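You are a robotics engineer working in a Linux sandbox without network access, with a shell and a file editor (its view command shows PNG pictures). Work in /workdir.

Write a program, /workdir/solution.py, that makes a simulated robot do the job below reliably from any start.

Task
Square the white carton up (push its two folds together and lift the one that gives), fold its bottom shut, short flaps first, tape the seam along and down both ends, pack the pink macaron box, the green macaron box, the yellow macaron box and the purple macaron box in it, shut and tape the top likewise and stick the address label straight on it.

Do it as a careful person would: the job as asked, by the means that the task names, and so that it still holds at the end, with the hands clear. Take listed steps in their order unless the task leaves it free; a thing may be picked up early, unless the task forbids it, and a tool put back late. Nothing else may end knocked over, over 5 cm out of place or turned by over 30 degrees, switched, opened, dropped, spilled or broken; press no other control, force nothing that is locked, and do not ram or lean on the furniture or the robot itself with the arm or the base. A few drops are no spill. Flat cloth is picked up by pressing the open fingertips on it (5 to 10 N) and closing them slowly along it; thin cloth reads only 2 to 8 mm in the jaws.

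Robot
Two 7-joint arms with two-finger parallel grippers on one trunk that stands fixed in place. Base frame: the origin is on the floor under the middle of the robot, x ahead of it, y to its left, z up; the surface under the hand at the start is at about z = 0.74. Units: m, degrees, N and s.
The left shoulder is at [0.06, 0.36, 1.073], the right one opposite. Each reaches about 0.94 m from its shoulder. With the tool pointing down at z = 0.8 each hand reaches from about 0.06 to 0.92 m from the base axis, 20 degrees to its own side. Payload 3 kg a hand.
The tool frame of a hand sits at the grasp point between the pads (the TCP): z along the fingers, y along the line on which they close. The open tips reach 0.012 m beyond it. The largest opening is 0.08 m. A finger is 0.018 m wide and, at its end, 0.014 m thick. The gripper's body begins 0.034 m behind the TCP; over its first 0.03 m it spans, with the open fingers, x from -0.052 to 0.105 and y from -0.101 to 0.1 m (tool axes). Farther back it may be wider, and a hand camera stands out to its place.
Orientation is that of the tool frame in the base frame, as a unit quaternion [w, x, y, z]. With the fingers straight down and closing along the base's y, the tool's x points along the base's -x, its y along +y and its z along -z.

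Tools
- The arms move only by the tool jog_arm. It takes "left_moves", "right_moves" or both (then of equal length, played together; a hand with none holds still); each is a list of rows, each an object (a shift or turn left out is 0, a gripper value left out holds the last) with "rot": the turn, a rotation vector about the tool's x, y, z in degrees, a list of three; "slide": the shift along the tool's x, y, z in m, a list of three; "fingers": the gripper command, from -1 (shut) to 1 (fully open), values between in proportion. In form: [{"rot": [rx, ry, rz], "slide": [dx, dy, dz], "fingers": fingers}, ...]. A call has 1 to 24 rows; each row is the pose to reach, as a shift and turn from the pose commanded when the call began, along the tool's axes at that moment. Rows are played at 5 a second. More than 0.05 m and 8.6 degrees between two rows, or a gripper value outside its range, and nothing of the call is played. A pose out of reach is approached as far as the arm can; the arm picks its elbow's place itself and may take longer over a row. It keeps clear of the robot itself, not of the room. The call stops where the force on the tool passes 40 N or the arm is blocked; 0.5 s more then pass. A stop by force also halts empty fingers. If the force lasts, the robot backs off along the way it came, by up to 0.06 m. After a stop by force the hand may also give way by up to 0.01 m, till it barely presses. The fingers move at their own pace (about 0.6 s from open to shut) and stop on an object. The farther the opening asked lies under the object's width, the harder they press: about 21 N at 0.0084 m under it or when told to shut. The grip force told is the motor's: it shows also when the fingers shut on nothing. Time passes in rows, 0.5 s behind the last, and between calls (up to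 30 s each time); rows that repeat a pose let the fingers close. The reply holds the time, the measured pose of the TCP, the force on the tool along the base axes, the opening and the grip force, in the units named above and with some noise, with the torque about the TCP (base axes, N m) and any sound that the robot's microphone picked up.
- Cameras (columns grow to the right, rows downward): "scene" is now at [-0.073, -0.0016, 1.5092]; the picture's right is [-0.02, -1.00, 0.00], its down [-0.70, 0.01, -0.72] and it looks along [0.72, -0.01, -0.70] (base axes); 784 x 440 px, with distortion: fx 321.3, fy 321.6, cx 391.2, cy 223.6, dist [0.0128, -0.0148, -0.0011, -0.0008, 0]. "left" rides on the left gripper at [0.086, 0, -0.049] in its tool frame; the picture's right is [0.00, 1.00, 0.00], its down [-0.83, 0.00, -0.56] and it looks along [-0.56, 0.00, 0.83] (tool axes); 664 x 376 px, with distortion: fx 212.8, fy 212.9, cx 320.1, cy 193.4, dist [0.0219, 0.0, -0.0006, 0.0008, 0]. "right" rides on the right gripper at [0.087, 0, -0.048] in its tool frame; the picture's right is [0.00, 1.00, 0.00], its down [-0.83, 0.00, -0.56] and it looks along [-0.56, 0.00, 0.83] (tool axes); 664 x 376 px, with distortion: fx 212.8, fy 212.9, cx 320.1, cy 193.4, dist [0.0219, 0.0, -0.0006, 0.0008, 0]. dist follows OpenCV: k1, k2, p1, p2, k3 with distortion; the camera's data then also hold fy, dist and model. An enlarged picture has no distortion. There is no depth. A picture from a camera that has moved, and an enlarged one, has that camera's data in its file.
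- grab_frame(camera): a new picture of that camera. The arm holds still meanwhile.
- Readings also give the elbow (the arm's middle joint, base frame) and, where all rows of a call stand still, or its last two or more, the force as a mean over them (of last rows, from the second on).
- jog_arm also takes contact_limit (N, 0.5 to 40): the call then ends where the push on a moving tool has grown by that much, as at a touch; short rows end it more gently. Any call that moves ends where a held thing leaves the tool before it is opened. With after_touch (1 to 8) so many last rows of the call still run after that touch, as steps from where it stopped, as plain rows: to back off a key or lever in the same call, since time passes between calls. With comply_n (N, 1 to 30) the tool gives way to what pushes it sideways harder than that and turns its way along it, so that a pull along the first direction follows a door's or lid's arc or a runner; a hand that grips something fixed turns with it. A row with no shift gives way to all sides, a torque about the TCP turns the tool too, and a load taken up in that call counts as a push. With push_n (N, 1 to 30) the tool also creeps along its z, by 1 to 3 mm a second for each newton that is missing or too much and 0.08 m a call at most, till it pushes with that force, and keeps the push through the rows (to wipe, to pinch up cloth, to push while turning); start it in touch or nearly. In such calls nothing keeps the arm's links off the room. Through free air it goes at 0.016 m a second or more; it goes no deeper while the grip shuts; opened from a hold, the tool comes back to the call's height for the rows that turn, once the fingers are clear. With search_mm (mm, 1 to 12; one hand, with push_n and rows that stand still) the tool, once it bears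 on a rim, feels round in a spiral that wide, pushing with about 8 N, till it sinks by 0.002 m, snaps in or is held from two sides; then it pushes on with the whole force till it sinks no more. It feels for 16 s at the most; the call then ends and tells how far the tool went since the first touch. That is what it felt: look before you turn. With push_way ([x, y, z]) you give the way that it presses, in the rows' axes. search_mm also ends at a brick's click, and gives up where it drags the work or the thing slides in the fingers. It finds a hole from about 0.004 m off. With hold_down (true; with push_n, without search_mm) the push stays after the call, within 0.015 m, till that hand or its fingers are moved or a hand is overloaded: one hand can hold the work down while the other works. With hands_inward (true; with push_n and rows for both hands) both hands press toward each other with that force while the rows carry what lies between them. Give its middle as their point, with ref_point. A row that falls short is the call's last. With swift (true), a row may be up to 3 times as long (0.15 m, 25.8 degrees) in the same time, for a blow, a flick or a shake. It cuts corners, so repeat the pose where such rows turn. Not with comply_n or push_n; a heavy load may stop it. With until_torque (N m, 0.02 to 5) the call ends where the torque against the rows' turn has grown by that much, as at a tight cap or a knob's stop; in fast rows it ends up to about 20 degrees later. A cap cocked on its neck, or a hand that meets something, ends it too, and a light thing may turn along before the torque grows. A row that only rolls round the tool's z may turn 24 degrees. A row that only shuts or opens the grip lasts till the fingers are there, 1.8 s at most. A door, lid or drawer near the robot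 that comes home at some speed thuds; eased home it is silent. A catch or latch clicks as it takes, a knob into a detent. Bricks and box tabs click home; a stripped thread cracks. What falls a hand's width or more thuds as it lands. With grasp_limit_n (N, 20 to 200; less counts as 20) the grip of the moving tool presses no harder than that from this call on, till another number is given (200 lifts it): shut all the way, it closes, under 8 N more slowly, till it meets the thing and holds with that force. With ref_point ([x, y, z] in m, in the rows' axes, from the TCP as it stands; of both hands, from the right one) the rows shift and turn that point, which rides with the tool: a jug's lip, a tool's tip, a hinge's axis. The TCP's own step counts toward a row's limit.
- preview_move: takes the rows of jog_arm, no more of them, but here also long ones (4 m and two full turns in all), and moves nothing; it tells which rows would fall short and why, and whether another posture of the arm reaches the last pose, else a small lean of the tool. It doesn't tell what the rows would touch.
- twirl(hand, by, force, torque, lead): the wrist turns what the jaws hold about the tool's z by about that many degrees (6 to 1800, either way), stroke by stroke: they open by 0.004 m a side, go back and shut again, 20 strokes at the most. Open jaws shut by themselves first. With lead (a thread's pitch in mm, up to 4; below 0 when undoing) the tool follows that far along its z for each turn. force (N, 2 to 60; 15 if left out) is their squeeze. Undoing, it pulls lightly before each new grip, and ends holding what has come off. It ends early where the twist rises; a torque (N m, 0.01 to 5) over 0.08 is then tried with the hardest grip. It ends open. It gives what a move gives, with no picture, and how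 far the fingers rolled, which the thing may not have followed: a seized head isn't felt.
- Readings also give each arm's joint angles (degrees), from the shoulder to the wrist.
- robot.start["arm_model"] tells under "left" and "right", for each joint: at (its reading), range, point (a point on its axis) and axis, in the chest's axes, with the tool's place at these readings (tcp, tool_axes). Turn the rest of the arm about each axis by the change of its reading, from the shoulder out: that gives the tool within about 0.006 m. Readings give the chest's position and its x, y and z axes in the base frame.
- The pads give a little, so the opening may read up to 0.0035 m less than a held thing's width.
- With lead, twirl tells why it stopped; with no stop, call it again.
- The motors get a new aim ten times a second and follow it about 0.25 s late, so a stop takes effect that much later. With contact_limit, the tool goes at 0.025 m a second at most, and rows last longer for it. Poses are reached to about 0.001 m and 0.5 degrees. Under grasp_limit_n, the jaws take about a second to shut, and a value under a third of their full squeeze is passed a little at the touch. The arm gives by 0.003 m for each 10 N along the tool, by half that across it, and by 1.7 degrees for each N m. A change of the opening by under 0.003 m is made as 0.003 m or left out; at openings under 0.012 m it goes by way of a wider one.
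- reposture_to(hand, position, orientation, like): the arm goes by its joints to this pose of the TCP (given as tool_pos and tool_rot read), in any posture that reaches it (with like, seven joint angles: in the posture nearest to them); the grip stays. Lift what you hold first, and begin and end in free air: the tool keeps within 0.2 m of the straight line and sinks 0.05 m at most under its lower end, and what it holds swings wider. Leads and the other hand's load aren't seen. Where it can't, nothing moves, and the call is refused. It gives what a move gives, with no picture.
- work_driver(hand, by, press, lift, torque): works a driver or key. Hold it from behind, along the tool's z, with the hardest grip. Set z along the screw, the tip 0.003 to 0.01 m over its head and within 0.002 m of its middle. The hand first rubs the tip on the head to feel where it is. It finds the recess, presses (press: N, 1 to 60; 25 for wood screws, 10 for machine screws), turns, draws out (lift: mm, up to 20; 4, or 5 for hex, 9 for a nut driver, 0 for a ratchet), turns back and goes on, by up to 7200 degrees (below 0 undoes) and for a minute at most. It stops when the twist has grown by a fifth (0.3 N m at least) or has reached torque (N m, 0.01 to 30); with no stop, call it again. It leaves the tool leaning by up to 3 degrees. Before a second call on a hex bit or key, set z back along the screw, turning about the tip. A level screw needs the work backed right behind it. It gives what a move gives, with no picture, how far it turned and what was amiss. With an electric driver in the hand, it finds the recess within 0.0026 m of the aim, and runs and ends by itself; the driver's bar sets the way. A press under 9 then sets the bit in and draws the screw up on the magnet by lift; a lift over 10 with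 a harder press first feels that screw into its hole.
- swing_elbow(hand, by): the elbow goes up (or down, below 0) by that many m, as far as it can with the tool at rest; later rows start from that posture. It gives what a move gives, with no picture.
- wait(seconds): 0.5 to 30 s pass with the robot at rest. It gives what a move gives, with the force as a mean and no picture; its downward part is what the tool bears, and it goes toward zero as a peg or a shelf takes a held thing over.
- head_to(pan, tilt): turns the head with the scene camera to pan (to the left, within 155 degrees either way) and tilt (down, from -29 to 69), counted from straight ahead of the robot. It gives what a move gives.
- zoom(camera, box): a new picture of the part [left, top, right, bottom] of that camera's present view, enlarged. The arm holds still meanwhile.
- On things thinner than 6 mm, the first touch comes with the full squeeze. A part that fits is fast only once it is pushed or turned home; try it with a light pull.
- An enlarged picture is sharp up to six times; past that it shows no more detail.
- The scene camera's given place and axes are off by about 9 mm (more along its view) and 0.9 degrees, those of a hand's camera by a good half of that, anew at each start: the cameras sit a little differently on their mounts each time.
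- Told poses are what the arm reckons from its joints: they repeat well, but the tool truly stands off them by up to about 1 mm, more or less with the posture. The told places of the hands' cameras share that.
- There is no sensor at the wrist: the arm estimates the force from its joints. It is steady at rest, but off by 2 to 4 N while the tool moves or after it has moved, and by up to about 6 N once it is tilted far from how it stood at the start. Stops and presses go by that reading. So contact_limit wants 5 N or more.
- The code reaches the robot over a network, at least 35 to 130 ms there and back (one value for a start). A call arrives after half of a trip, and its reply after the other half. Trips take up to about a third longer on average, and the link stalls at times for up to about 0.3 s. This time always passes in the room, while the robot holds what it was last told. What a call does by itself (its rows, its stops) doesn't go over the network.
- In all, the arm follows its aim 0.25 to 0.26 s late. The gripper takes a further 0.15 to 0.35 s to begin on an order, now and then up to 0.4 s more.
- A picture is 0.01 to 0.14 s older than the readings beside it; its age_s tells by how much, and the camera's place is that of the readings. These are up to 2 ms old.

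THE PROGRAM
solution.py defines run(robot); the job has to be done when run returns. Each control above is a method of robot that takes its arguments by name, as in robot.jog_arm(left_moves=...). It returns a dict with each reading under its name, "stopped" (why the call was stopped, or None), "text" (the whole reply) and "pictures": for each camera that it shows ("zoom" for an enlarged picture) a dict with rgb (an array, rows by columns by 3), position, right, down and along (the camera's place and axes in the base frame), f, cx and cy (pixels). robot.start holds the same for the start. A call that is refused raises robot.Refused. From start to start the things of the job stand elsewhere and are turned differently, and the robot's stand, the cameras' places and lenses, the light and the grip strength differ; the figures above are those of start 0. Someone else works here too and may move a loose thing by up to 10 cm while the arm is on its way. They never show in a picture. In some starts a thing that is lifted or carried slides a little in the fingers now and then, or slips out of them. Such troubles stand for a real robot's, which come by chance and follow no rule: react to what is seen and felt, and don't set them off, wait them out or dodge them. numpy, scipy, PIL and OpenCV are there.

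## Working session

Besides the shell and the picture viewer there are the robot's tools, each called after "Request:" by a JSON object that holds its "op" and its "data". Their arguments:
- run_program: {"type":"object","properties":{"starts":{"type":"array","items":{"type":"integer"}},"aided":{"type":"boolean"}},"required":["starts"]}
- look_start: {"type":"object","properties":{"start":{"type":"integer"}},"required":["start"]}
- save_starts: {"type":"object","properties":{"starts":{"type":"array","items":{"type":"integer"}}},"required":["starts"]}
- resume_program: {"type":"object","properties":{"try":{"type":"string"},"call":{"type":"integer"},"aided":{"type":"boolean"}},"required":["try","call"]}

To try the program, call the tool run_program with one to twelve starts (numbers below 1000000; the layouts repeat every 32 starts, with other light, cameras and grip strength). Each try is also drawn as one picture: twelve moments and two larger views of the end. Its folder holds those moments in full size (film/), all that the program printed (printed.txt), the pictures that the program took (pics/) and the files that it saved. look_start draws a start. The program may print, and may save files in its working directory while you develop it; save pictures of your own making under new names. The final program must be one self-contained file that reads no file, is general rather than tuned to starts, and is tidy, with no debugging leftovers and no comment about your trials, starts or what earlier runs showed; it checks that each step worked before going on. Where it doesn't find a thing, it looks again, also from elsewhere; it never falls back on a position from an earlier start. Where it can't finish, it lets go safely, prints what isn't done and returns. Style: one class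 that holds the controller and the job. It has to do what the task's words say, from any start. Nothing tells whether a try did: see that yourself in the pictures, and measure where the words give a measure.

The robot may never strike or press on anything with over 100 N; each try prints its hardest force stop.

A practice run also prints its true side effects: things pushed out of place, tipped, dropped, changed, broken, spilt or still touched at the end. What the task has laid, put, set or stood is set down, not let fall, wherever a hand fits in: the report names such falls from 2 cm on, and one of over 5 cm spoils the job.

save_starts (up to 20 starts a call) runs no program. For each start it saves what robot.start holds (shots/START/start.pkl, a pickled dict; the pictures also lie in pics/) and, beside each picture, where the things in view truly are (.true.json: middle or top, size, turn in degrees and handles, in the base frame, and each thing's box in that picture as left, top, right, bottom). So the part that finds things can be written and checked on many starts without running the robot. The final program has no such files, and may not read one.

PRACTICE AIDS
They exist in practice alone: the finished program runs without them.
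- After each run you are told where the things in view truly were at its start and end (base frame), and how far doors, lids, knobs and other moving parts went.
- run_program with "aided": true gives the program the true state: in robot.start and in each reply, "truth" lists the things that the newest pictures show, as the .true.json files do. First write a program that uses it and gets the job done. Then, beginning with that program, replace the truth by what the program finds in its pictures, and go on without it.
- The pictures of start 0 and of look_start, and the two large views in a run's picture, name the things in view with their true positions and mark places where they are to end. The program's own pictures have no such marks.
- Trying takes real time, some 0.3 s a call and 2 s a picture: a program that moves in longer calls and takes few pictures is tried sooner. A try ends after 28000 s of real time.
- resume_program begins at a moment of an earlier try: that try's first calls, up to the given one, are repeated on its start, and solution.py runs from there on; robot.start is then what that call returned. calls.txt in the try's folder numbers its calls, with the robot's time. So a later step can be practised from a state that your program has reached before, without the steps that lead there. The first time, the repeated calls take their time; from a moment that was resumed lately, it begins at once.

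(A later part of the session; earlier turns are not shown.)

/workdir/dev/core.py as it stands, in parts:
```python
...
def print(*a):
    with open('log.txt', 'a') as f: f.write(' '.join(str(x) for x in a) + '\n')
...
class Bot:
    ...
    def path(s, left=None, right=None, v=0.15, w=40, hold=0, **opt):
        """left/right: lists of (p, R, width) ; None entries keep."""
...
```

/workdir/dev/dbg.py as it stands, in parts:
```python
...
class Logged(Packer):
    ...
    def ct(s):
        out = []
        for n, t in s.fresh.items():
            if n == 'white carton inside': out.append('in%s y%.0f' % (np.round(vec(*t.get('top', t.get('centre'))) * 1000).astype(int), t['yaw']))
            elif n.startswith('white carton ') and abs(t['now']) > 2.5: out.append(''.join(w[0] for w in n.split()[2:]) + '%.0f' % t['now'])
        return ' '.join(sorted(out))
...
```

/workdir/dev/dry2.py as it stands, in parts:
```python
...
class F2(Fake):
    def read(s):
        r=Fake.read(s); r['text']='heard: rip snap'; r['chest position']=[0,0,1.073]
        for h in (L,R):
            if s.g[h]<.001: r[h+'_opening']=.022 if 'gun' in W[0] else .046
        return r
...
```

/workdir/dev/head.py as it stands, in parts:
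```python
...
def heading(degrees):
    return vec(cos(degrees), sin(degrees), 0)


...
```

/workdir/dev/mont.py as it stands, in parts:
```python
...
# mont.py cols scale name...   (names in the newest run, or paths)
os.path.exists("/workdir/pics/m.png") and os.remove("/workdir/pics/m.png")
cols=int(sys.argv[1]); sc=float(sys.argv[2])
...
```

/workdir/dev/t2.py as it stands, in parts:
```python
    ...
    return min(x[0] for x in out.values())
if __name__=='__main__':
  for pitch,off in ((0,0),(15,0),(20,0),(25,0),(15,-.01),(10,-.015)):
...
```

```bash
cd /workdir/runs; sed -n '/calibrate:/,$p' 026_start10/log.txt | cut -c1-230 | head -24; cat 026_start10/stops.txt | cut -c1-900; echo; sed -n '/stage 4/,$p' 026_start1/log.txt | grep -v -E 'park:|^ *$' | cut -c1-215 | head -75
```

```text
#10 t8 calibrate:965<square_up:374 L[511 250 1071] F[0 1 2] o80 R[511 -50 1070] F[0 0 0] o80 | bw178 in[595 180 823] y-90
#13 t11 calibrate:965<square_up:374 L[699 300 1070] F[0 0 2] o80 R[700 -100 1070] F[0 0 1] o80 | bw178 in[595 180 823] y-90
#16 t14 park:208<calibrate:967 L[540 280 1130] F[1 2 1] o80 R[540 -280 1130] F[-1 0 -1] o80 | in[595 180 823] y-90
#17 t18 take_box:691<bring_box_near:717 R[840 -26 881] F[1 2 1] o80 | bw178 in[595 180 823] y-90
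#19 t19 take_box:695<bring_box_near:717 R[840 -25 811] F[1 0 0] o80 | bw178 in[595 180 823] y-90
#20 t20 take_box:696<bring_box_near:717 R[840 -26 780] F[0 0 1] o80 | bw178 in[595 180 823] y-90
#21 t22 take_box:697<bring_box_near:717 R[840 -26 782] F[-1 -2 5] o52 purple[4 5 21] t3 | bw178 in[595 180 823] y-90
#22 t25 bring_box_near:720<arrange_boxes:732 R[814 -162 880] F[1 0 1] o27 STOP stopped in row 11 (right hand): the held thing left the tool; the commanded pose is now the measured one | bw178 in[595 180 823] y-90
ing(hand, down, 0.1),
    ~~~~~~~~~~~~~^^^^^^^^^^^^^^^^^^^^^^^^^^^^^^^^^^^^^^^^^^^^^^^^^^^^^^^^^^^^^^^^^^^^^^^^^^^^^^^^^^^^^^^^
                  self.hovering(hand, down, 0.025), speed=0.12)
                  ^^^^^^^^^^^^^^^^^^^^^^^^^^^^^^^^^^^^^^^^^^^^^
  File "solution.py", line 183, in move_one
    return self.move(**{hand: way}, **options)
           ~~~~~~~~~^^^^^^^^^^^^^^^^^^^^^^^^^^
  File "solution.py", line 178, in move
    self.require(may_stop, trouble)
    ~~~~~~~~~~~~^^^^^^^^^^^^^^^^^^^
  File "solution.py", line 136, in require
    raise RuntimeError(trouble)
RuntimeError: stopped in row 11 (right hand): the held thing left the tool; the commanded pose is now the measured one

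#23 t28 park:208<let_go:827 L[540 280 1130] F[0 1 1] o80 R[539 -280 1130] F[-1 1 0] o80 | in[595 180 823] y-90
#22 time: 25.1
left_tool_pos: [0.5402, 0.28, 1.1295]
left_tool_rot: [0.061, 0.706, 0.703, -0.06]
left_contact_force: [0.3, 0.8, 0.9]
left_torque: [-0.16, 0.1, 0.16]
left_opening: 0.08
left_gripper_force: 0.1
left_joint angles: [-1.0, -13.5, 6.5, 125.3, 12.3, 67.6, -89.4]
left_elbow: [0.0659, 0.351, 1.3989]
right_tool_pos: [0.8139, -0.1615, 0.8801]
right_tool_rot: [-0.096, 0.686, -0.677, 0.249]
right_contact_force: [0.8, -0.3, 1.2]
right_torque: [0.16, 0.17, -0.01]
right_opening: 0.0274
right_gripper_force: 0.1
right_joint angles: [19.7, 45.5, -4.4, 86.3, -36.0, 28.8, -44.6]
right_elbow: [0.3291, -0.2711, 1.236]
right joints allow a turn about the tool's z of: [210.0, -170.0]
chest position: [0.0002, -0.0001, 1.0732]
chest axes: [[1.0, -0.0001, 0.0], [0.0001, 1.0, 0.0], [0.0, 0.0, 1.0]]
head pan, tilt: [0.0, 47.0]
stopped in row 11 (right hand): the held thing left the tool; the commanded pose is now the measured one

=== stage 4 after call 133 t=247 wall=621
#134 t250 carry_from_within:439<spread_top:630 L[582 178 987] F[0 1 0] o70 R[532 -138 987] F[-1 2 1] o70 | bbf90 bw92 fbf90 in[553  21 748] y-9 lw88 rw88
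#135 t251 reach_inside:420<carry_from_within:441 L[564 72 985] F[1 1 1] o70 R[549 -32 984] F[0 0 0] o70 | bbf90 bw92 fbf90 in[553  21 748] y-9 lw88 rw88
#136 t253 reach_inside:421<carry_from_within:441 L[570 111 924] F[1 -8 0] o70 R[543 -71 925] F[0 8 0] o70 | bbf90 btf-17 bw92 fbf90 ftf-18 in[552  20 748] y-9 lw88 rw88
#137 t255 carry:435<carry_from_within:442 L[566 111 925] F[-1 -6 2] o70 R[535 -72 925] F[1 5 2] o70 | bbf90 btf-18 bw92 fbf90 ftf-18 in[547  20 748] y-10 lw88 rw88
#138 t259 spread:425<spread_top:631 L[575 160 872] F[-1 -2 5] o70 R[527 -120 871] F[1 4 4] o70 | bbf90 btf-87 bw92 fbf90 ftf-87 in[547  20 748] y-10 lw88 rw88
#139 t261 spread:427<spread_top:631 L[569 127 990] F[-1 0 0] o70 R[532 -88 989] F[0 1 0] o70 | bbf90 btf-48 bw92 fbf90 ftf-48 in[547  20 748] y-10 lw88 rw88
#140 t264 spread_top:632<pack:752 L[400 74 978] F[2 2 -1] o70 R[702 -36 978] F[-1 0 0] o70 | btf-48 bw92 ftf-48 in[547  20 748] y-10 lbf90 lw88 rw88
#141 t266 reach_inside:420<spread_top:633 L[463 35 982] F[0 0 0] o70 R[638 5 982] F[0 1 0] o70 | btf-48 bw92 fbf90 ftf-48 in[547  20 748] y-10 lbf90 lw88 rw88
#142 t268 reach_inside:421<spread_top:633 L[424 43 922] F[4 1 -1] o70 R[678 -3 920] F[-4 1 -1] o70 | bbf90 btf-48 bw92 ftf-48 in[548  21 748] y-12 lbf90 ltf-20 lw88 rtf-19 rw88
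#143 t273 spread:425<spread_top:634 L[375 50 855] F[1 1 4] o70 R[727 -12 856] F[-2 2 4] o70 | btf-48 bw92 ftf-48 in[552  21 748] y-12 lbf90 ltf-98 lw88 rtf-97 rw88
#144 t274 spread:425<spread_top:634 L[375 50 855] F[1 1 4] o70 R[727 -12 856] F[-2 2 4] o70 | btf-48 bw92 ftf-48 in[552  21 748] y-12 lbf90 ltf-98 lw88 rtf-97 rw88
#145 t277 spread:427<spread_top:634 L[408 45 986] F[0 2 0] o70 R[694 -7 985] F[-1 0 1] o70 | bbf90 btf-48 bw92 ftf-48 in[552  21 748] y-12 lbf90 ltf-56 lw88 rtf-55 rw88
#146 t280 spread_top:635<pack:752 L[578 177 977] F[-1 1 1] o70 R[524 -138 977] F[0 2 0] o70 | bbf90 btf-48 bw92 fbf90 ftf-48 in[552  21 748] y-12 ltf-56 lw88 rtf-55 rw88
  carton moved by [5. 0. 0.] yaw -2 skew 87.6
#152 t286 take_box:691<pack_box:736 L[583 362 883] F[0 0 1] o66 | btf-48 bw92 fbf90 ftf-48 in[552  21 748] y-12 lbf90 ltf-56 lw88
#154 t287 take_box:695<pack_box:736 L[583 362 813] F[0 1 0] o66 | bbf90 btf-48 bw92 fbf90 ftf-48 in[552  21 748] y-12 lbf90 ltf-56 lw88
#155 t289 take_box:696<pack_box:736 L[583 362 783] F[0 0 1] o66 | bbf90 btf-48 bw92 fbf90 ftf-48 in[552  21 748] y-12 lbf90 ltf-56 lw88
#156 t291 take_box:697<pack_box:736 L[583 362 783] F[0 0 1] o46 pink[3 0 22] t0 | bbf90 btf-48 bw92 fbf90 ftf-48 in[552  21 748] y-12 lbf90 ltf-56 lw88
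#157 t292 pack_box:743<pack:756 L[582 362 812] F[0 1 -1] o46 pink[3 0 22] t0 | bbf90 btf-48 bw92 fbf90 ftf-48 in[552  21 748] y-12 lbf90 ltf-56 lw88
#158 t296 pack_box:744<pack:756 L[619 -2 1010] F[0 0 -2] o46 pink[4 0 22] t25 | bbf90 btf-48 bw92 fbf90 ftf-48 in[552  21 748] y-12 lbf90 ltf-56 lw88
#159 t298 pack_box:745<pack:756 L[619 -2 835] F[0 0 0] o46 pink[3 0 21] t25 | bbf90 btf-48 bw92 fbf90 ftf-48 in[552  21 748] y-12 lbf90 ltf-56 lw88
#160 t300 pack_box:746<pack:756 L[619 -1 800] F[1 1 0] o46 pink[3 0 22] t25 | bbf90 btf-48 bw92 fbf90 ftf-48 in[552  21 748] y-12 lbf90 ltf-56 lw88
#161 t302 pack_box:747<pack:756 L[619 -1 800] F[1 1 1] o56 pink[1 1 29] t15 | bbf90 btf-48 bw92 fbf90 ftf-48 in[552  21 748] y-12 lbf90 ltf-56 lw88
#162 t303 pack_box:748<pack:756 L[608 -5 822] F[0 0 -2] o56 | bbf90 btf-48 bw92 fbf90 ftf-48 in[552  21 748] y-12 lbf90 ltf-56 lw88
  carton moved by [0. 0. 0.] yaw 0 skew 87.6
   pink[0.64, 0.002, 0.77] y-103 t0
#168 t310 take_box:691<pack_box:736 L[524 521 883] F[0 0 0] o66 | btf-48 bw92 ftf-48 in[552  21 748] y-12 ltf-56
#170 t311 take_box:695<pack_box:736 L[524 521 813] F[1 0 0] o66 | btf-48 bw92 ftf-48 in[552  21 748] y-12 ltf-56
#171 t313 take_box:696<pack_box:736 L[524 520 783] F[-1 1 0] o66 | btf-48 bw92 ftf-48 in[552  21 748] y-12 ltf-56
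#172 t314 take_box:697<pack_box:736 L[524 520 783] F[-1 1 0] o46 green[4 0 22] t0 | btf-48 bw92 ftf-48 in[552  21 748] y-12 ltf-56
#173 t315 pack_box:743<pack:756 L[524 521 813] F[0 2 -1] o46 green[4 0 22] t0 | btf-48 bw92 ftf-48 in[552  21 748] y-12 ltf-56
#174 t319 pack_box:744<pack:756 L[488 26 1009] F[0 1 -1] o46 green[3 0 23] t25 | bbf90 btf-48 bw92 fbf90 ftf-48 in[552  21 748] y-12 lbf90 ltf-56 lw88
#175 t321 pack_box:745<pack:756 L[488 26 835] F[0 0 0] o46 green[3 0 22] t25 | bbf90 btf-48 bw92 fbf90 ftf-48 in[552  21 748] y-12 lbf90 ltf-56 lw88
#176 t323 pack_box:746<pack:756 L[488 26 800] F[1 1 0] o46 green[4 0 22] t25 | bbf90 btf-48 bw92 fbf90 ftf-48 in[552  21 748] y-12 lbf90 ltf-56 lw88
#177 t325 pack_box:747<pack:756 L[488 26 800] F[0 2 1] o56 green[2 -2 29] t16 | bbf90 btf-48 bw92 fbf90 ftf-48 in[552  21 748] y-12 lbf90 ltf-56 lw88
#178 t326 pack_box:748<pack:756 L[497 18 822] F[1 1 -1] o56 | bbf90 btf-48 bw92 fbf90 ftf-48 in[552  21 748] y-12 lbf90 ltf-56 lw88
  carton moved by [0. 0. 0.] yaw 0 skew 87.6
   pink[0.64, 0.002, 0.77] y-103 t0 green[0.47, 0.039, 0.77] y78 t0
#184 t333 take_box:691<pack_box:736 R[728 -417 884] F[-1 1 0] o66 | btf-48 bw92 fbf90 ftf-48 in[552  21 748] y-12 ltf-56 lw88
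#186 t334 take_box:695<pack_box:736 R[729 -417 814] F[0 2 0] o66 | bbf90 btf-48 bw92 ftf-48 in[552  21 748] y-12 ltf-56 lw88 rw88
#187 t336 take_box:696<pack_box:736 R[728 -417 784] F[0 2 0] o66 | bbf90 btf-48 bw92 ftf-48 in[552  21 748] y-12 ltf-56 lw88 rw88
#188 t338 take_box:697<pack_box:736 R[728 -417 784] F[1 2 0] o46 yellow[2 0 22] t0 | bbf90 btf-48 bw92 ftf-48 in[552  21 748] y-12 ltf-56 lw88 rw88
#189 t338 pack_box:743<pack:756 R[728 -417 814] F[0 0 0] o46 yellow[2 0 23] t0 | bbf90 btf-48 bw92 ftf-48 in[552  21 748] y-12 ltf-56 lw88 rw88
#190 t342 pack_box:744<pack:756 R[580 24 1008] F[0 0 -1] o46 yellow[2 0 23] t19 | bbf90 btf-48 bw92 fbf90 ftf-48 in[552  21 748] y-12 lbf90 ltf-56 lw88 rw88
#191 t344 pack_box:745<pack:756 R[580 23 834] F[-1 1 0] o46 yellow[1 0 22] t19 | bbf90 btf-48 bw92 fbf90 ftf-48 in[552  21 748] y-12 lbf90 ltf-56 lw88 rw88
#192 t346 pack_box:746<pack:756 R[581 23 798] F[-1 1 -1] o46 yellow[2 0 23] t19 | bbf90 btf-48 bw92 fbf90 ftf-48 in[552  21 748] y-12 lbf90 ltf-56 lw88 rw88
#193 t348 pack_box:747<pack:756 R[581 23 798] F[-1 1 0] o56 yellow[0 -1 31] t10 | bbf90 btf-48 bw92 fbf90 ftf-48 in[552  21 748] y-12 lbf90 ltf-56 lw88 rw88
#194 t349 pack_box:748<pack:756 R[574 30 821] F[0 2 1] o56 yellow[0 -5 57] t0 | bbf90 btf-48 bw92 fbf90 ftf-48 in[552  21 748] y-12 lbf90 ltf-56 lw88 rw88
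  carton moved by [0. 0. 0.] yaw 0 skew 87.6
   pink[0.641, 0.002, 0.77] y-103 t0 green[0.47, 0.039, 0.77] y78 t0 yellow[0.594, 0.012, 0.77] y78 t0
#200 t357 take_box:691<pack_box:736 R[754 -327 884] F[-1 1 1] o66 | bbf90 btf-48 bw92 ftf-48 in[552  21 748] y-12 ltf-56 lw88 rtf-55 rw88
#202 t358 take_box:695<pack_box:736 R[754 -327 814] F[0 0 0] o66 | bbf90 btf-48 bw92 fbf90 ftf-48 in[552  21 748] y-12 ltf-56 lw88 rw88
#203 t360 take_box:696<pack_box:736 R[754 -327 784] F[-1 1 1] o66 | bbf90 btf-48 bw92 fbf90 ftf-48 in[552  21 748] y-12 ltf-56 lw88 rw88
#204 t361 take_box:697<pack_box:736 R[754 -327 784] F[-1 2 1] o46 purple[3 1 23] t0 | bbf90 btf-48 bw92 fbf90 ftf-48 in[552  21 748] y-12 ltf-56 lw88 rw88
#205 t362 pack_box:743<pack:756 R[754 -326 813] F[-1 1 -2] o46 purple[4 0 24] t0 | bbf90 btf-48 bw92 fbf90 ftf-48 in[552  21 748] y-12 ltf-56 lw88 rw88
#206 t366 pack_box:744<pack:756 R[534 34 1007] F[1 0 -1] o46 purple[3 0 23] t15 | bbf90 btf-48 bw92 fbf90 ftf-48 in[552  21 748] y-12 lbf90 ltf-56 lw88 rw88
#207 t368 pack_box:745<pack:756 R[535 33 833] F[-1 1 0] o46 purple[4 0 23] t15 | bbf90 btf-48 bw92 fbf90 ftf-48 in[552  21 748] y-12 lbf90 ltf-56 lw88 rw88
#208 t370 pack_box:746<pack:756 R[535 33 798] F[-1 1 0] o46 purple[3 0 23] t15 | bbf90 btf-48 bw92 fbf90 ftf-48 in[552  21 748] y-12 lbf90 ltf-56 lw88 rw88
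#209 t372 pack_box:747<pack:756 R[535 33 799] F[-1 1 3] o56 purple[1 -1 32] t8 | bbf90 btf-48 bw92 fbf90 ftf-48 in[555  21 748] y-13 lbf90 ltf-56 lw88 rw88
#210 t373 pack_box:748<pack:756 R[542 37 821] F[-1 2 1] o56 purple[1 -2 55] t8 | bbf90 btf-48 bw92 fbf90 ftf-48 in[555  21 748] y-13 lbf90 ltf-56 lw88 rw88
  carton moved by [ 3. -0.  0.] yaw -1 skew 87.6
   pink[0.645, 0.002, 0.77] y-103 t0 green[0.472, 0.039, 0.77] y78 t0 yellow[0.599, 0.012, 0.77] y77 t0 purple[0.527, 0.026, 0.769] y78 t8
=== stage 5 after call 215 t=377 wall=915
#216 t382 crease_short_flaps:446<fold_top:492 L[359 66 927] F[1 0 0] o69 R[755 -24 928] F[0 2 0] o69 | btf-48 bw92 ftf-48 in[555  21 748] y-13 lbf90 ltf-56 lw88 rtf-55 rw88
#217 t383 crease_short_flaps:447<fold_top:492 L[358 66 858] F[1 1 0] o69 R[755 -23 858] F[0 1 1] o69 | btf-48 bw92 ftf-48 in[555  21 748] y-13 lbf90 ltf-56 lw88 rtf-55 rw88
#218 t388 crease_short_flaps:448<fold_top:492 L[484 37 842] F[2 -1 2] o69 R[629 7 843] F[-2 2 4] o69 | bbf90 bw92 fbf90 ftf-49 in[555  20 748] y-14 lbf90 ltf122 lw88 rtf118 rw88
#219 t396 crease_short_flaps:450<fold_top:492 wait L[484 37 842] F[1 -1 2] o69 R[629 7 843] F[-2 2 4] o69 | bbf90 bw92 fbf90 ftf-49 in[555  20 748] y-14 lbf90 ltf123 lw88 rtf119 rw88
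#220 t398 crease_short_flaps:451<fold_top:492 L[493 35 965] F[1 1 -1] o69 R[621 7 966] F[-1 2 -1] o69 | btf-48 bw92 fbf90 ftf-48 in[555  20 748] y-14 lbf90 ltf74 lw88 rtf71 rw88
#221 t402 crease_short_flaps:452<fold_top:492 L[594 175 978] F[0 1 0] o69 R[520 -135 978] F[0 1 0] o69 | bbf90 btf-48 bw92 fbf90 ftf-48 in[555  20 748] y-14 ltf74 lw88 rtf71 rw88
#222 t403 shut_long_flaps:464<fold_top:493 L[596 182 948] F[1 0 1] o69 R[519 -141 948] F[-1 0 1] o69 | bbf90 btf-48 bw92 fbf90 ftf-48 in[555  20 748] y-14 ltf74 lw88 rtf71 rw88
#223 t404 shut_long_flaps:465<fold_top:493 L[596 182 868] F[1 1 0] o69 R[519 -140 869] F[-1 1 1] o69 | bbf90 btf-48 bw92 fbf90 ftf-48 in[555  20 748] y-14 ltf74 rtf71 rw88
#224 t407 shut_long_flaps:466<fold_top:493 L[579 112 924] F[1 7 -2] o69 R[535 -70 925] F[-2 -6 -1] o69 | bbf90 bw92 fbf90 in[556  21 748] y-13 ltf74 lw88 rtf71 rw88
#225 t409 carry:435<shut_long_flaps:467 L[567 112 925] F[2 7 1] o69 R[532 -71 925] F[0 -4 0] o69 | bbf90 bw92 fbf90 in[548  21 748] y-10 ltf74 lw88 rtf71 rw88
#226 t410 shut_long_flaps:468<fold_top:493 L[575 161 903] F[1 -1 1] o69 R[524 -120 904] F[-1 1 1] o69 | bbf90 btf-15 bw92 fbf90 ftf-15 in[548  21 748] y-10 ltf74 lw88 rtf71 rw88
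```

View /workdir/runs/026_start1/film.png

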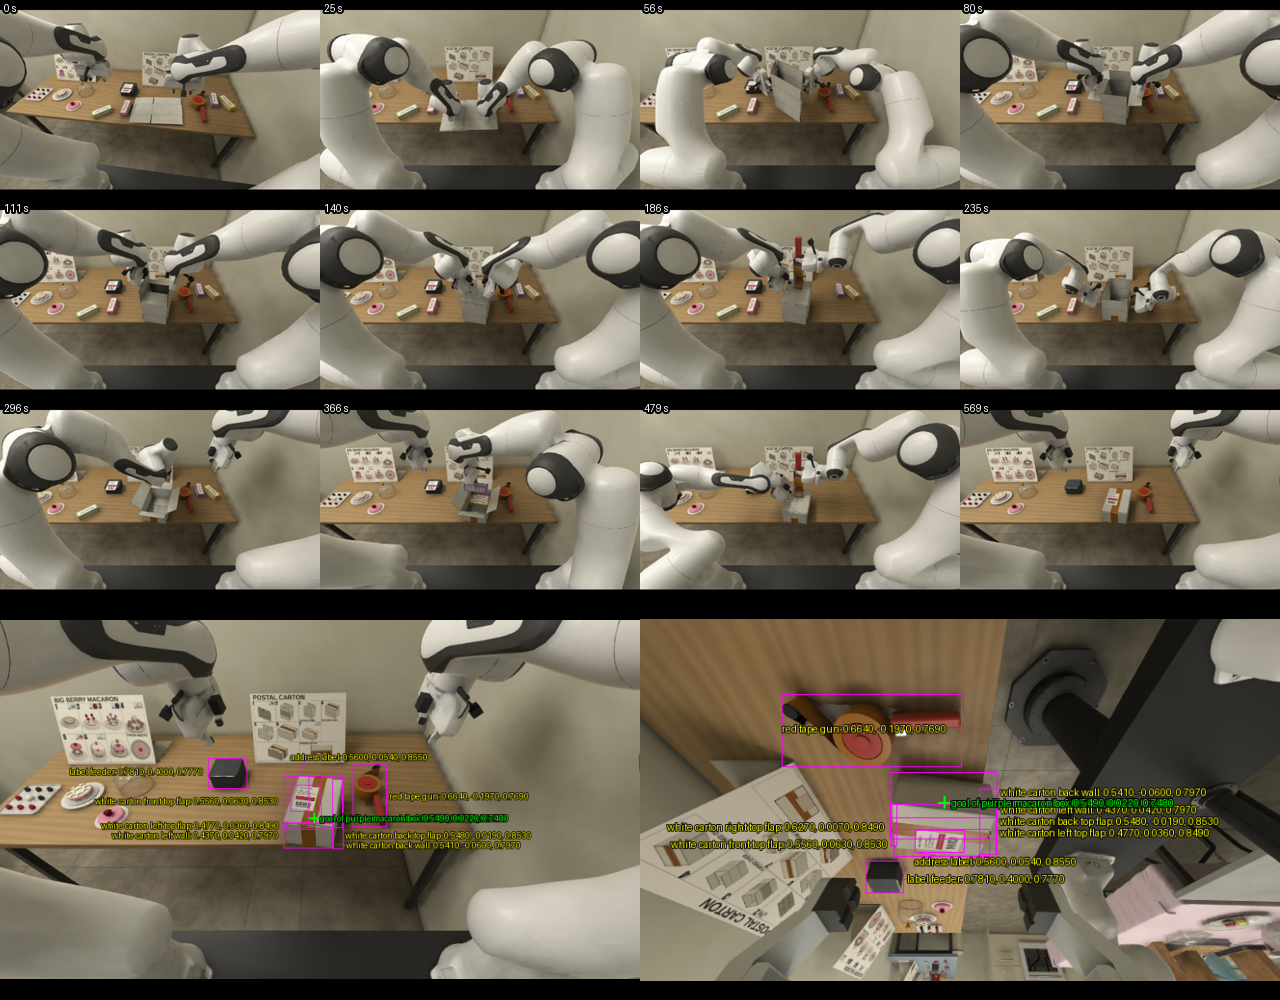

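```bash
cd /workdir/dev; cat > vw.py <<'E'
#!/usr/bin/env python3
"""vw.py cols width glob... -> pics/m.png montage of views"""
import sys,glob,pickle,cv2,numpy as np,os
def load(f):
    d=pickle.load(open(f,'rb')); d['rgb']=cv2.imdecode(d['rgb'],1); d['file']=f; return d
def montage(ims,cols,w,labels=None,out='/workdir/pics/m.png'):
    h=int(w*.62); M=np.zeros((h*((len(ims)+cols-1)//cols),w*cols,3),np.uint8)
    for k,im in enumerate(ims):
        s=min(w/im.shape[1],h/im.shape[0]); im=cv2.resize(im,None,fx=s,fy=s,interpolation=cv2.INTER_AREA)[:h,:w].copy()
        if labels: cv2.putText(im,labels[k],(3,12),0,.4,(255,255,0),1)
        M[k//cols*h:k//cols*h+im.shape[0],k%cols*w:k%cols*w+im.shape[1]]=im
    cv2.imwrite(out,M[...,::-1])
if __name__=='__main__':
    fs=[f for g in sys.argv[3:] for f in sorted(glob.glob('/workdir/runs/'+g.replace(':','/views/')+'*.pkl'))]
    V=[load(f) for f in fs]
    montage([v['rgb'] for v in V],int(sys.argv[1]),int(sys.argv[2]),[v['file'].split('/')[-3][4:]+' '+os.path.basename(v['file'])[:-4]+' '+v['tag'] for v in V])
    print([(os.path.basename(v['file'])[:-4],v['rgb'].shape[:2]) for v in V][:12])
E
chmod +x vw.py; ls ../runs/026_start1/views | tr '\n' ' '; ./vw.py 2 760 026_start1:31[2-4] 026_start1:21[3-5]; cd ../runs;  sed -n '/stage 6/,$p' 026_start1/log.txt | grep -v -E 'park:|^ *$' | cut -d'|' -f1 | cut -c1-175 | tail -62
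```

```text
004_scene.pkl 005_scene.pkl 006_scene.pkl 007_scene.pkl 008_left.pkl 009_right.pkl 011_left.pkl 012_right.pkl 014_left.pkl 015_right.pkl 018_left.pkl 019_right.pkl 025_scene.pkl 026_scene.pkl 027_scene.pkl 028_left.pkl 029_right.pkl 031_left.pkl 032_right.pkl 045_scene.pkl 046_left.pkl 047_right.pkl 066_scene.pkl 067_left.pkl 068_right.pkl 081_scene.pkl 082_left.pkl 083_right.pkl 086_right.pkl 088_right.pkl 095_right.pkl 096_scene.pkl 120_scene.pkl 121_left.pkl 122_right.pkl 131_scene.pkl 132_left.pkl 133_right.pkl 148_scene.pkl 149_left.pkl 150_right.pkl 151_scene.pkl 153_left.pkl 164_scene.pkl 165_left.pkl 166_right.pkl 167_scene.pkl 169_left.pkl 180_scene.pkl 181_left.pkl 182_right.pkl 183_scene.pkl 185_right.pkl 196_scene.pkl 197_left.pkl 198_right.pkl 199_scene.pkl 201_right.pkl 213_scene.pkl 214_left.pkl 215_right.pkl 228_scene.pkl 229_left.pkl 230_right.pkl 243_scene.pkl 244_left.pkl 245_right.pkl 248_right.pkl 250_right.pkl 257_right.pkl 258_scene.pkl 281_scene.pkl 282_left.pkl 283_right.pkl 284_scene.pkl 286_right.pkl 287_scene.pkl 293_scene.pkl 294_left.pkl 295_right.pkl 312_scene.pkl 313_left.pkl 314_right.pkl [('312_scene', (443, 784)), ('313_left', (377, 664)), ('314_right', (377, 664)), ('213_scene', (443, 784)), ('214_left', (377, 664)), ('215_right', (377, 664))]
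=== stage 6 after call 245 t=441 wall=1081
#246 t445 hold_seam:542<tape_seam:562 L[478 33 921] F[0 -1 1] o50 
#247 t447 hold_seam:544<tape_seam:562 L[478 32 869] F[0 3 12] o49 
  carton moved by [0. 0. 0.] yaw 0 skew 87.6
   pink[0.639, 0.006, 0.77] y-100 t0 green[0.465, 0.035, 0.77] y80 t0 yellow[0.592, 0.014, 0.769] y80 t0 purple[0.52, 0.024, 0.769] y80 t7
#249 t451 take_gun:501<tape_seam:564 l F[1 3 12] R[623 -216 878] F[0 0 1] o60 
#251 t452 take_gun:506<tape_seam:564 l F[1 2 12] R[622 -216 814] F[-1 1 1] o60 
#252 t454 take_gun:507<tape_seam:564 l F[1 3 12] R[622 -215 768] F[0 1 2] o60 
#253 t455 take_gun:508<tape_seam:564 l F[2 2 11] R[622 -216 768] F[-1 0 1] o22 
#254 t457 take_gun:512<tape_seam:564 l F[1 3 11] R[623 -216 803] F[0 0 -3] o22 T[-0.2 0.2 -0.1] gun[-3 1 -1] 
#255 t463 tape_seam:565<<module>:74 l F[1 2 11] R[747 -88 1087] F[1 -2 -4] o22 T[-0.4 0.1 0.3] gun[-2 1 0] 
#256 t464 tape_seam:565<<module>:74 l F[1 2 12] R[760 -14 1077] F[0 -2 -5] o22 T[-0.2 0.1 0.1] gun[-3 1 0] 
#259 t466 tape_seam:568<<module>:74 l F[1 2 12] R[759 -14 966] F[0 -2 -4] o22 T[-0.4 0.2 0.3] gun[-2 1 0] 
#260 t468 roll_tape:556<tape_seam:570 l F[1 2 11] R[739 -11 966] F[6 -2 -5] o22 T[-0.2 -0.8 0.4] gun[-2 1 0] heard: rip 
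#261 t469 roll_tape:556<tape_seam:571 l F[1 2 12] R[738 -10 1008] F[4 -3 -4] o22 T[-0.3 -0.6 0.1] gun[-2 1 0] heard: snap, rip 
#262 t475 roll_tape:556<tape_seam:577 l F[2 2 10] R[612 12 1050] F[2 -2 5] o22 T[-0.1 0.4 0.3] gun[-3 1 0] heard: rip, rip, rip 
#263 t479 hold_beside_seam:548<tape_seam:578 L[562 80 884] F[-1 1 1] o70 T[-0.2 0.4 0.3] gun[-3 1 0] 
#264 t481 hold_beside_seam:551<tape_seam:578 L[562 79 870] F[-2 -1 8] o70 T[-0.2 0.4 0.2] gun[-3 1 0] 
#265 t486 roll_tape:556<tape_seam:579 l F[-1 -1 8] R[426 43 1052] F[0 -2 2] o22 T[-0.1 0. 0.1] gun[-2 1 -1] heard: rip, rip, rip, rip 
#266 t487 roll_tape:556<tape_seam:579 l F[-1 -1 8] R[411 46 1051] F[0 -1 -3] o22 T[-0.2 0.3 0.3] gun[-3 1 -1] 
#267 t492 roll_tape:556<tape_seam:580 l F[-2 -1 9] R[291 67 987] F[0 -2 -4] o22 T[-0.2 0.3 0.1] gun[-2 1 0] 
#268 t494 roll_tape:556<tape_seam:584 l F[-1 -1 9] R[298 65 976] F[-6 -1 -4] o22 T[-0.1 1. 0.1] gun[-3 1 0] heard: rip 
#269 t496 roll_tape:556<tape_seam:585 l F[-1 -1 9] R[297 66 926] F[-4 0 -4] o22 T[-0.1 0.8 0.2] gun[-3 1 0] heard: rip, snap, rip 
#270 t497 roll_tape:556<cut_tape:600 l F[0 -1 8] R[317 62 943] F[-2 -1 -6] o22 T[0. 0.8 0.3] gun[-3 0 0] 
#271 t498 roll_tape:556<cut_tape:600 l F[0 -1 8] R[326 61 951] F[-1 -1 -5] o22 T[0.1 0.5 0.3] gun[-3 0 0] heard: snap 
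#272 t501 tape_seam:590<<module>:74 l F[0 -1 8] R[353 56 1079] F[0 0 -5] o22 T[-0.1 0.3 0.2] gun[-3 1 0] 
#273 t502 tape_seam:591<<module>:74 l F[-1 -1 9] R[517 -75 1117] F[0 -2 -5] o22 T[-0.2 0.2 0.2] gun[-3 1 0] 
#274 t507 return_gun:533<tape_seam:592 l F[-1 -1 9] R[622 -216 788] F[-2 1 -4] o22 T[-0.1 0. -0.1] gun[-2 0 0] 
#275 t508 return_gun:534<tape_seam:592 l F[-1 -2 8] R[622 -216 768] F[1 2 -2] o22 T[-0.3 0.1 -0. ] gun[-3 1 0] 
#276 t510 return_gun:535<tape_seam:592 l F[-1 -1 8] R[622 -216 767] F[0 2 0] o60 T[-0.2 0. -0.1] gun[-3 1 -1] 
#277 t511 return_gun:537<tape_seam:592 l F[-1 0 9] R[622 -216 867] F[0 1 0] o60 
#278 t512 tape_seam:593<<module>:74 L[572 138 926] F[-1 0 0] o70 
  carton moved by [1. 0. 0.] yaw 0 skew 87.6
   pink[0.639, 0.006, 0.77] y-100 t0 green[0.465, 0.035, 0.77] y80 t0 yellow[0.593, 0.014, 0.77] y80 t0 purple[0.521, 0.024, 0.769] y81 t7
=== stage 7 after call 283 t=520 wall=1372
#285 t526 take_label:775<stick_label:796 L[650 400 990] F[-1 0 0] o50 
#288 t528 take_label:779<stick_label:796 L[664 400 834] F[-1 -1 -1] o50 
#289 t530 take_label:780<stick_label:796 L[704 401 833] F[-2 0 0] o50 
#290 t532 take_label:781<stick_label:796 L[704 402 834] F[-1 1 2] o0 
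#291 t536 take_label:782<stick_label:796 L[637 401 937] F[-2 -1 -2] o0 
#292 t537 take_label:783<stick_label:796 L[638 401 997] F[-2 -1 0] o0 
  label {'name': 'address label', 'centre': [0.674, 0.4, 0.956], 'size': [0.076, 0.114, 0.0], 'yaw': -90.0, 'tilt': 50, 'foot_top_z': [0.913, 0.998]} in tool [-0.0405  0.0077 
#296 t540 stick_label:803<<module>:74 L[540 58 966] F[-2 0 -1] o0 
#297 t541 stick_label:804<<module>:74 L[540 58 935] F[-2 0 0] o0 
#298 t544 stick_label:805<<module>:74 L[526 61 892] F[-1 -1 0] o0 
#299 t546 stick_label:806<<module>:74 R[589 27 885] F[-1 -1 0] o0 
#300 t548 stick_label:807<<module>:74 R[589 29 870] F[-4 1 6] o0 
#301 t549 stick_label:808 L[526 61 892] F[0 -1 -1] o20 r F[-3 2 6] 
#302 t552 stick_label:809<<module>:74 L[482 68 906] F[0 0 0] o20 r F[-3 2 6] 
#303 t553 stick_label:810<<module>:74 L[499 167 1007] F[-1 -1 0] o20 r F[-2 1 6] 
#306 t559 stick_label:813<<module>:74 R[554 49 893] F[-1 0 1] o0 
#307 t561 stick_label:814<<module>:74 R[554 50 870] F[-2 -2 5] o0 
#308 t562 stick_label:813<<module>:74 R[517 56 894] F[0 0 0] o0 
#309 t564 stick_label:814<<module>:74 R[517 56 870] F[-1 0 4] o0 
#310 t565 stick_label:815<<module>:74 R[517 56 898] F[-1 0 0] o0 
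  carton moved by [0. 1. 0.] yaw 0 skew 87.6
   pink[0.639, 0.007, 0.77] y-100 t0 green[0.465, 0.036, 0.77] y80 t0 yellow[0.593, 0.015, 0.77] y80 t0 purple[0.521, 0.025, 0.769] y81 t7 label[0.56, 0.054, 0.855] y-100 t0
=== stage 8 after call 314 t=568 wall=1515
```

View /workdir/pics/m.png

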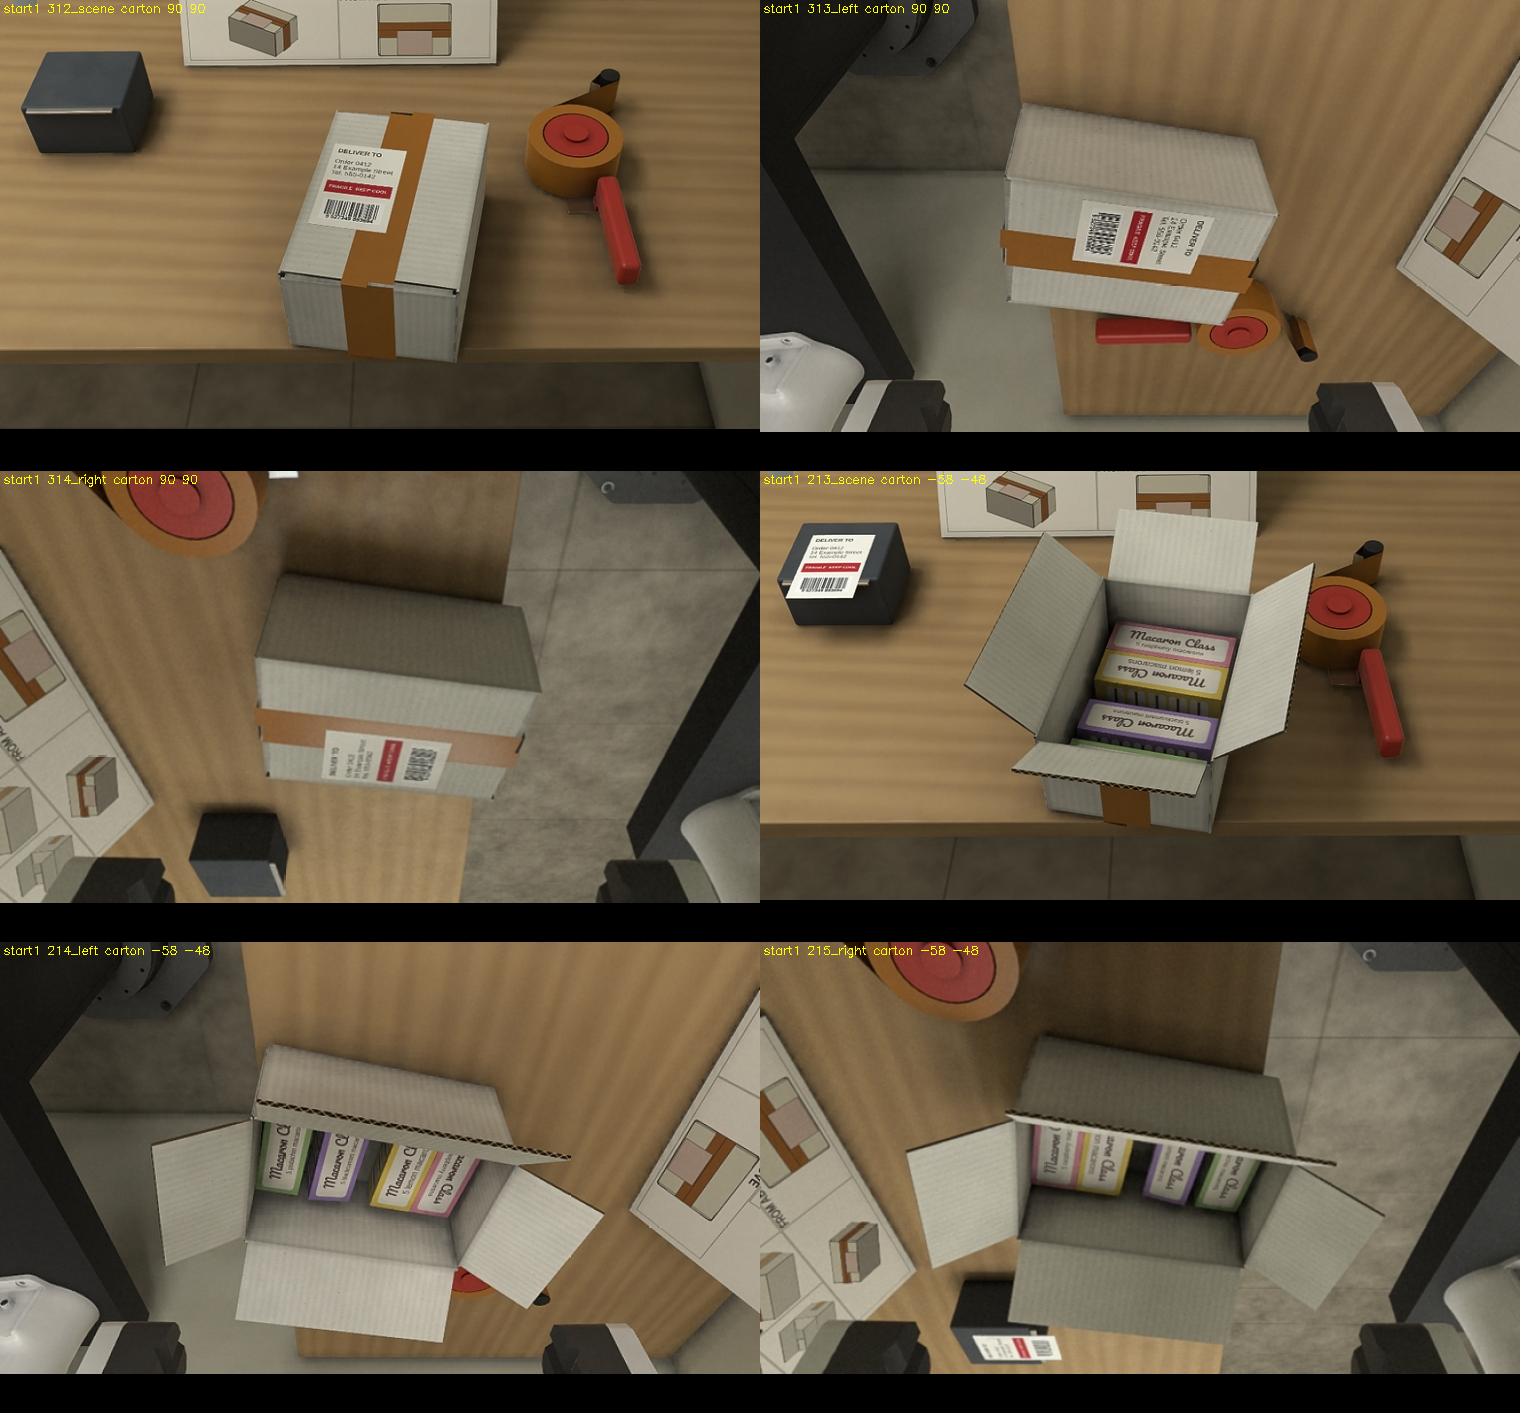

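```bash
cd /workdir/dev; cat > t4.py <<'E'
from vw import *
exec(open('head.py').read())
ims=[]
for n in ('120_scene','131_scene','281_scene'):
    v=load(f'/workdir/runs/026_start1/views/{n}.pkl'); t=v['fresh']['white carton inside']; c,yaw,rim=v['guess']
    a,b=heading(yaw),heading(yaw+90)
    U,W=np.meshgrid(np.linspace(.11,-.11,440),np.linspace(.96,.72,480))
    P=c+a*-.1185+b*U[...,None]+Z*W[...,None]
    L=(P-v['position'])@np.column_stack([v['right'],v['down'],v['along']])
    m=(v['f']*L[...,:2]/L[...,2:]+[v['cx'],v['cy']]).astype(np.float32)
    im=cv2.remap(v['rgb'],m[...,0],m[...,1],cv2.INTER_CUBIC)
    for k in range(0,480,20): cv2.line(im,(130,k),(150,k),(0,0,255),1); cv2.putText(im,str(960-k//2),(95,k+4),0,.35,(0,0,255))
    ims.append(im)
cv2.imwrite('/workdir/pics/m.png',np.hstack(ims)[...,::-1])
E
python3 t4.py; cd ../runs; for s in 0 4; do sed -n '/stage 2/,$p' 026_start$s/log.txt | grep -E 'roll_tape|tape_seam:56[58]' | cut -c1-190; done; cat 026_start4/stops.txt | grep -E 'right_j|stopped|right_tool|right_el'; grep -E 'take_gun' 026_start13/log.txt | cut -c1-200
```

```text
#95 t161 tape_seam:565<<module>:74 l F[-1 2 9] R[779 -115 1166] F[0 3 -5] o22 T[0.5 -0.1 -0.2] gun[0 1 12] | bbf90 bw92 fbf90 in[600  18 926] y163 lbf90 lw88
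#96 t162 tape_seam:565<<module>:74 l F[2 2 8] R[801 -42 1156] F[-1 3 -4] o22 T[0.6 -0. -0.2] gun[0 1 12] | bbf90 bw92 fbf90 in[600  19 926] y163 lbf90 lw88
#99 t164 tape_seam:568<<module>:74 l F[0 3 8] R[802 -43 1044] F[-1 3 -5] o22 T[0.6 0.2 -0.1] gun[0 0 12] | bbf90 bw92 fbf90 in[600  19 926] y163 lbf90 lw88
#100 t166 roll_tape:556<tape_seam:570 l F[0 3 8] R[781 -37 1044] F[2 3 -5] o22 T[0.6 -0.6 -0.2] gun[0 1 12] | bbf90 bw92 fbf90 in[600  19 926] y163 lbf90 lw88
#101 t168 roll_tape:556<tape_seam:571 l F[-1 3 8] R[780 -37 1086] F[2 2 -5] o22 T[0.4 -0.4 -0.3] gun[0 1 12] | bbf90 bw92 fbf90 in[599  19 926] y163 lbf90 lw88
#102 t171 roll_tape:556<tape_seam:570 l F[-1 3 8] R[778 -36 1044] F[2 2 -3] o22 T[0.3 -0.5 -0.2] gun[0 1 12] | bbf90 bw92 fbf90 in[599  19 926] y163 lbf90 lw88
#103 t172 roll_tape:556<tape_seam:571 l F[-1 3 9] R[777 -36 1086] F[1 2 -5] o22 T[0.4 -0.4 -0.5] gun[0 2 12] | bbf90 bw92 fbf90 in[599  19 926] y163 lbf90 lw88
#104 t175 roll_tape:556<tape_seam:570 l F[-1 3 8] R[776 -36 1044] F[4 2 -3] o22 T[0.4 -0.6 -0.3] gun[0 2 12] | bbf90 bw92 fbf90 in[599  19 926] y164 lbf90 lw88
#105 t177 roll_tape:556<tape_seam:571 l F[-1 3 9] R[775 -36 1086] F[4 2 -5] o22 T[0.3 -0.6 -0.4] gun[0 2 12] | bbf90 bw92 fbf90 in[599  19 926] y164 lbf90 lw88
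#93 t164 tape_seam:565<<module>:74 l F[-2 0 7] R[753 -186 1152] F[-2 0 -3] o22 T[-0.1 0.4 -0.2] gun[2 0 4] STOP stopped in row 21 (right hand): the arm was blocked; the commanded pose is now
right_tool_pos: [0.7532, -0.1862, 1.1523]
right_tool_rot: [-0.431, 0.548, 0.534, 0.479]
right_joint angles: [-30.6, 32.4, 38.4, 89.0, 66.0, 71.6, 65.6]
right_elbow: [0.279, -0.43, 1.3048]
stopped in row 21 (right hand): the arm was blocked; the commanded pose is now the measured one
#89 t153 take_gun:501<tape_seam:564 l F[2 -1 8] R[674 -269 879] F[2 1 1] o60 | bbf90 bw92 fbf90 in[600  20 926] y163 lbf90 rbf90 rw88
#91 t154 take_gun:506<tape_seam:564 l F[1 -1 7] R[673 -269 814] F[2 1 1] o60 | bbf90 bw92 fbf90 in[600  20 926] y163 lbf90 rbf90 rw88
#92 t155 take_gun:507<tape_seam:564 l F[1 -1 7] R[674 -269 768] F[2 1 0] o60 | bbf90 bw92 fbf90 in[600  19 926] y163 lbf90 rbf90 rw88
#93 t157 take_gun:508<tape_seam:564 l F[2 -1 8] R[674 -270 768] F[2 1 1] o22 | bbf90 bw92 fbf90 in[600  19 926] y163 lbf90 rbf90 rw88
#94 t158 take_gun:512<tape_seam:564 l F[0 0 9] R[674 -269 804] F[1 0 -4] o22 T[-0. 0.4 0. ] gun[-1 1 0] | bbf90 bw92 fbf90 in[601  19 926] y163 lbf90 rbf90 rw88
```

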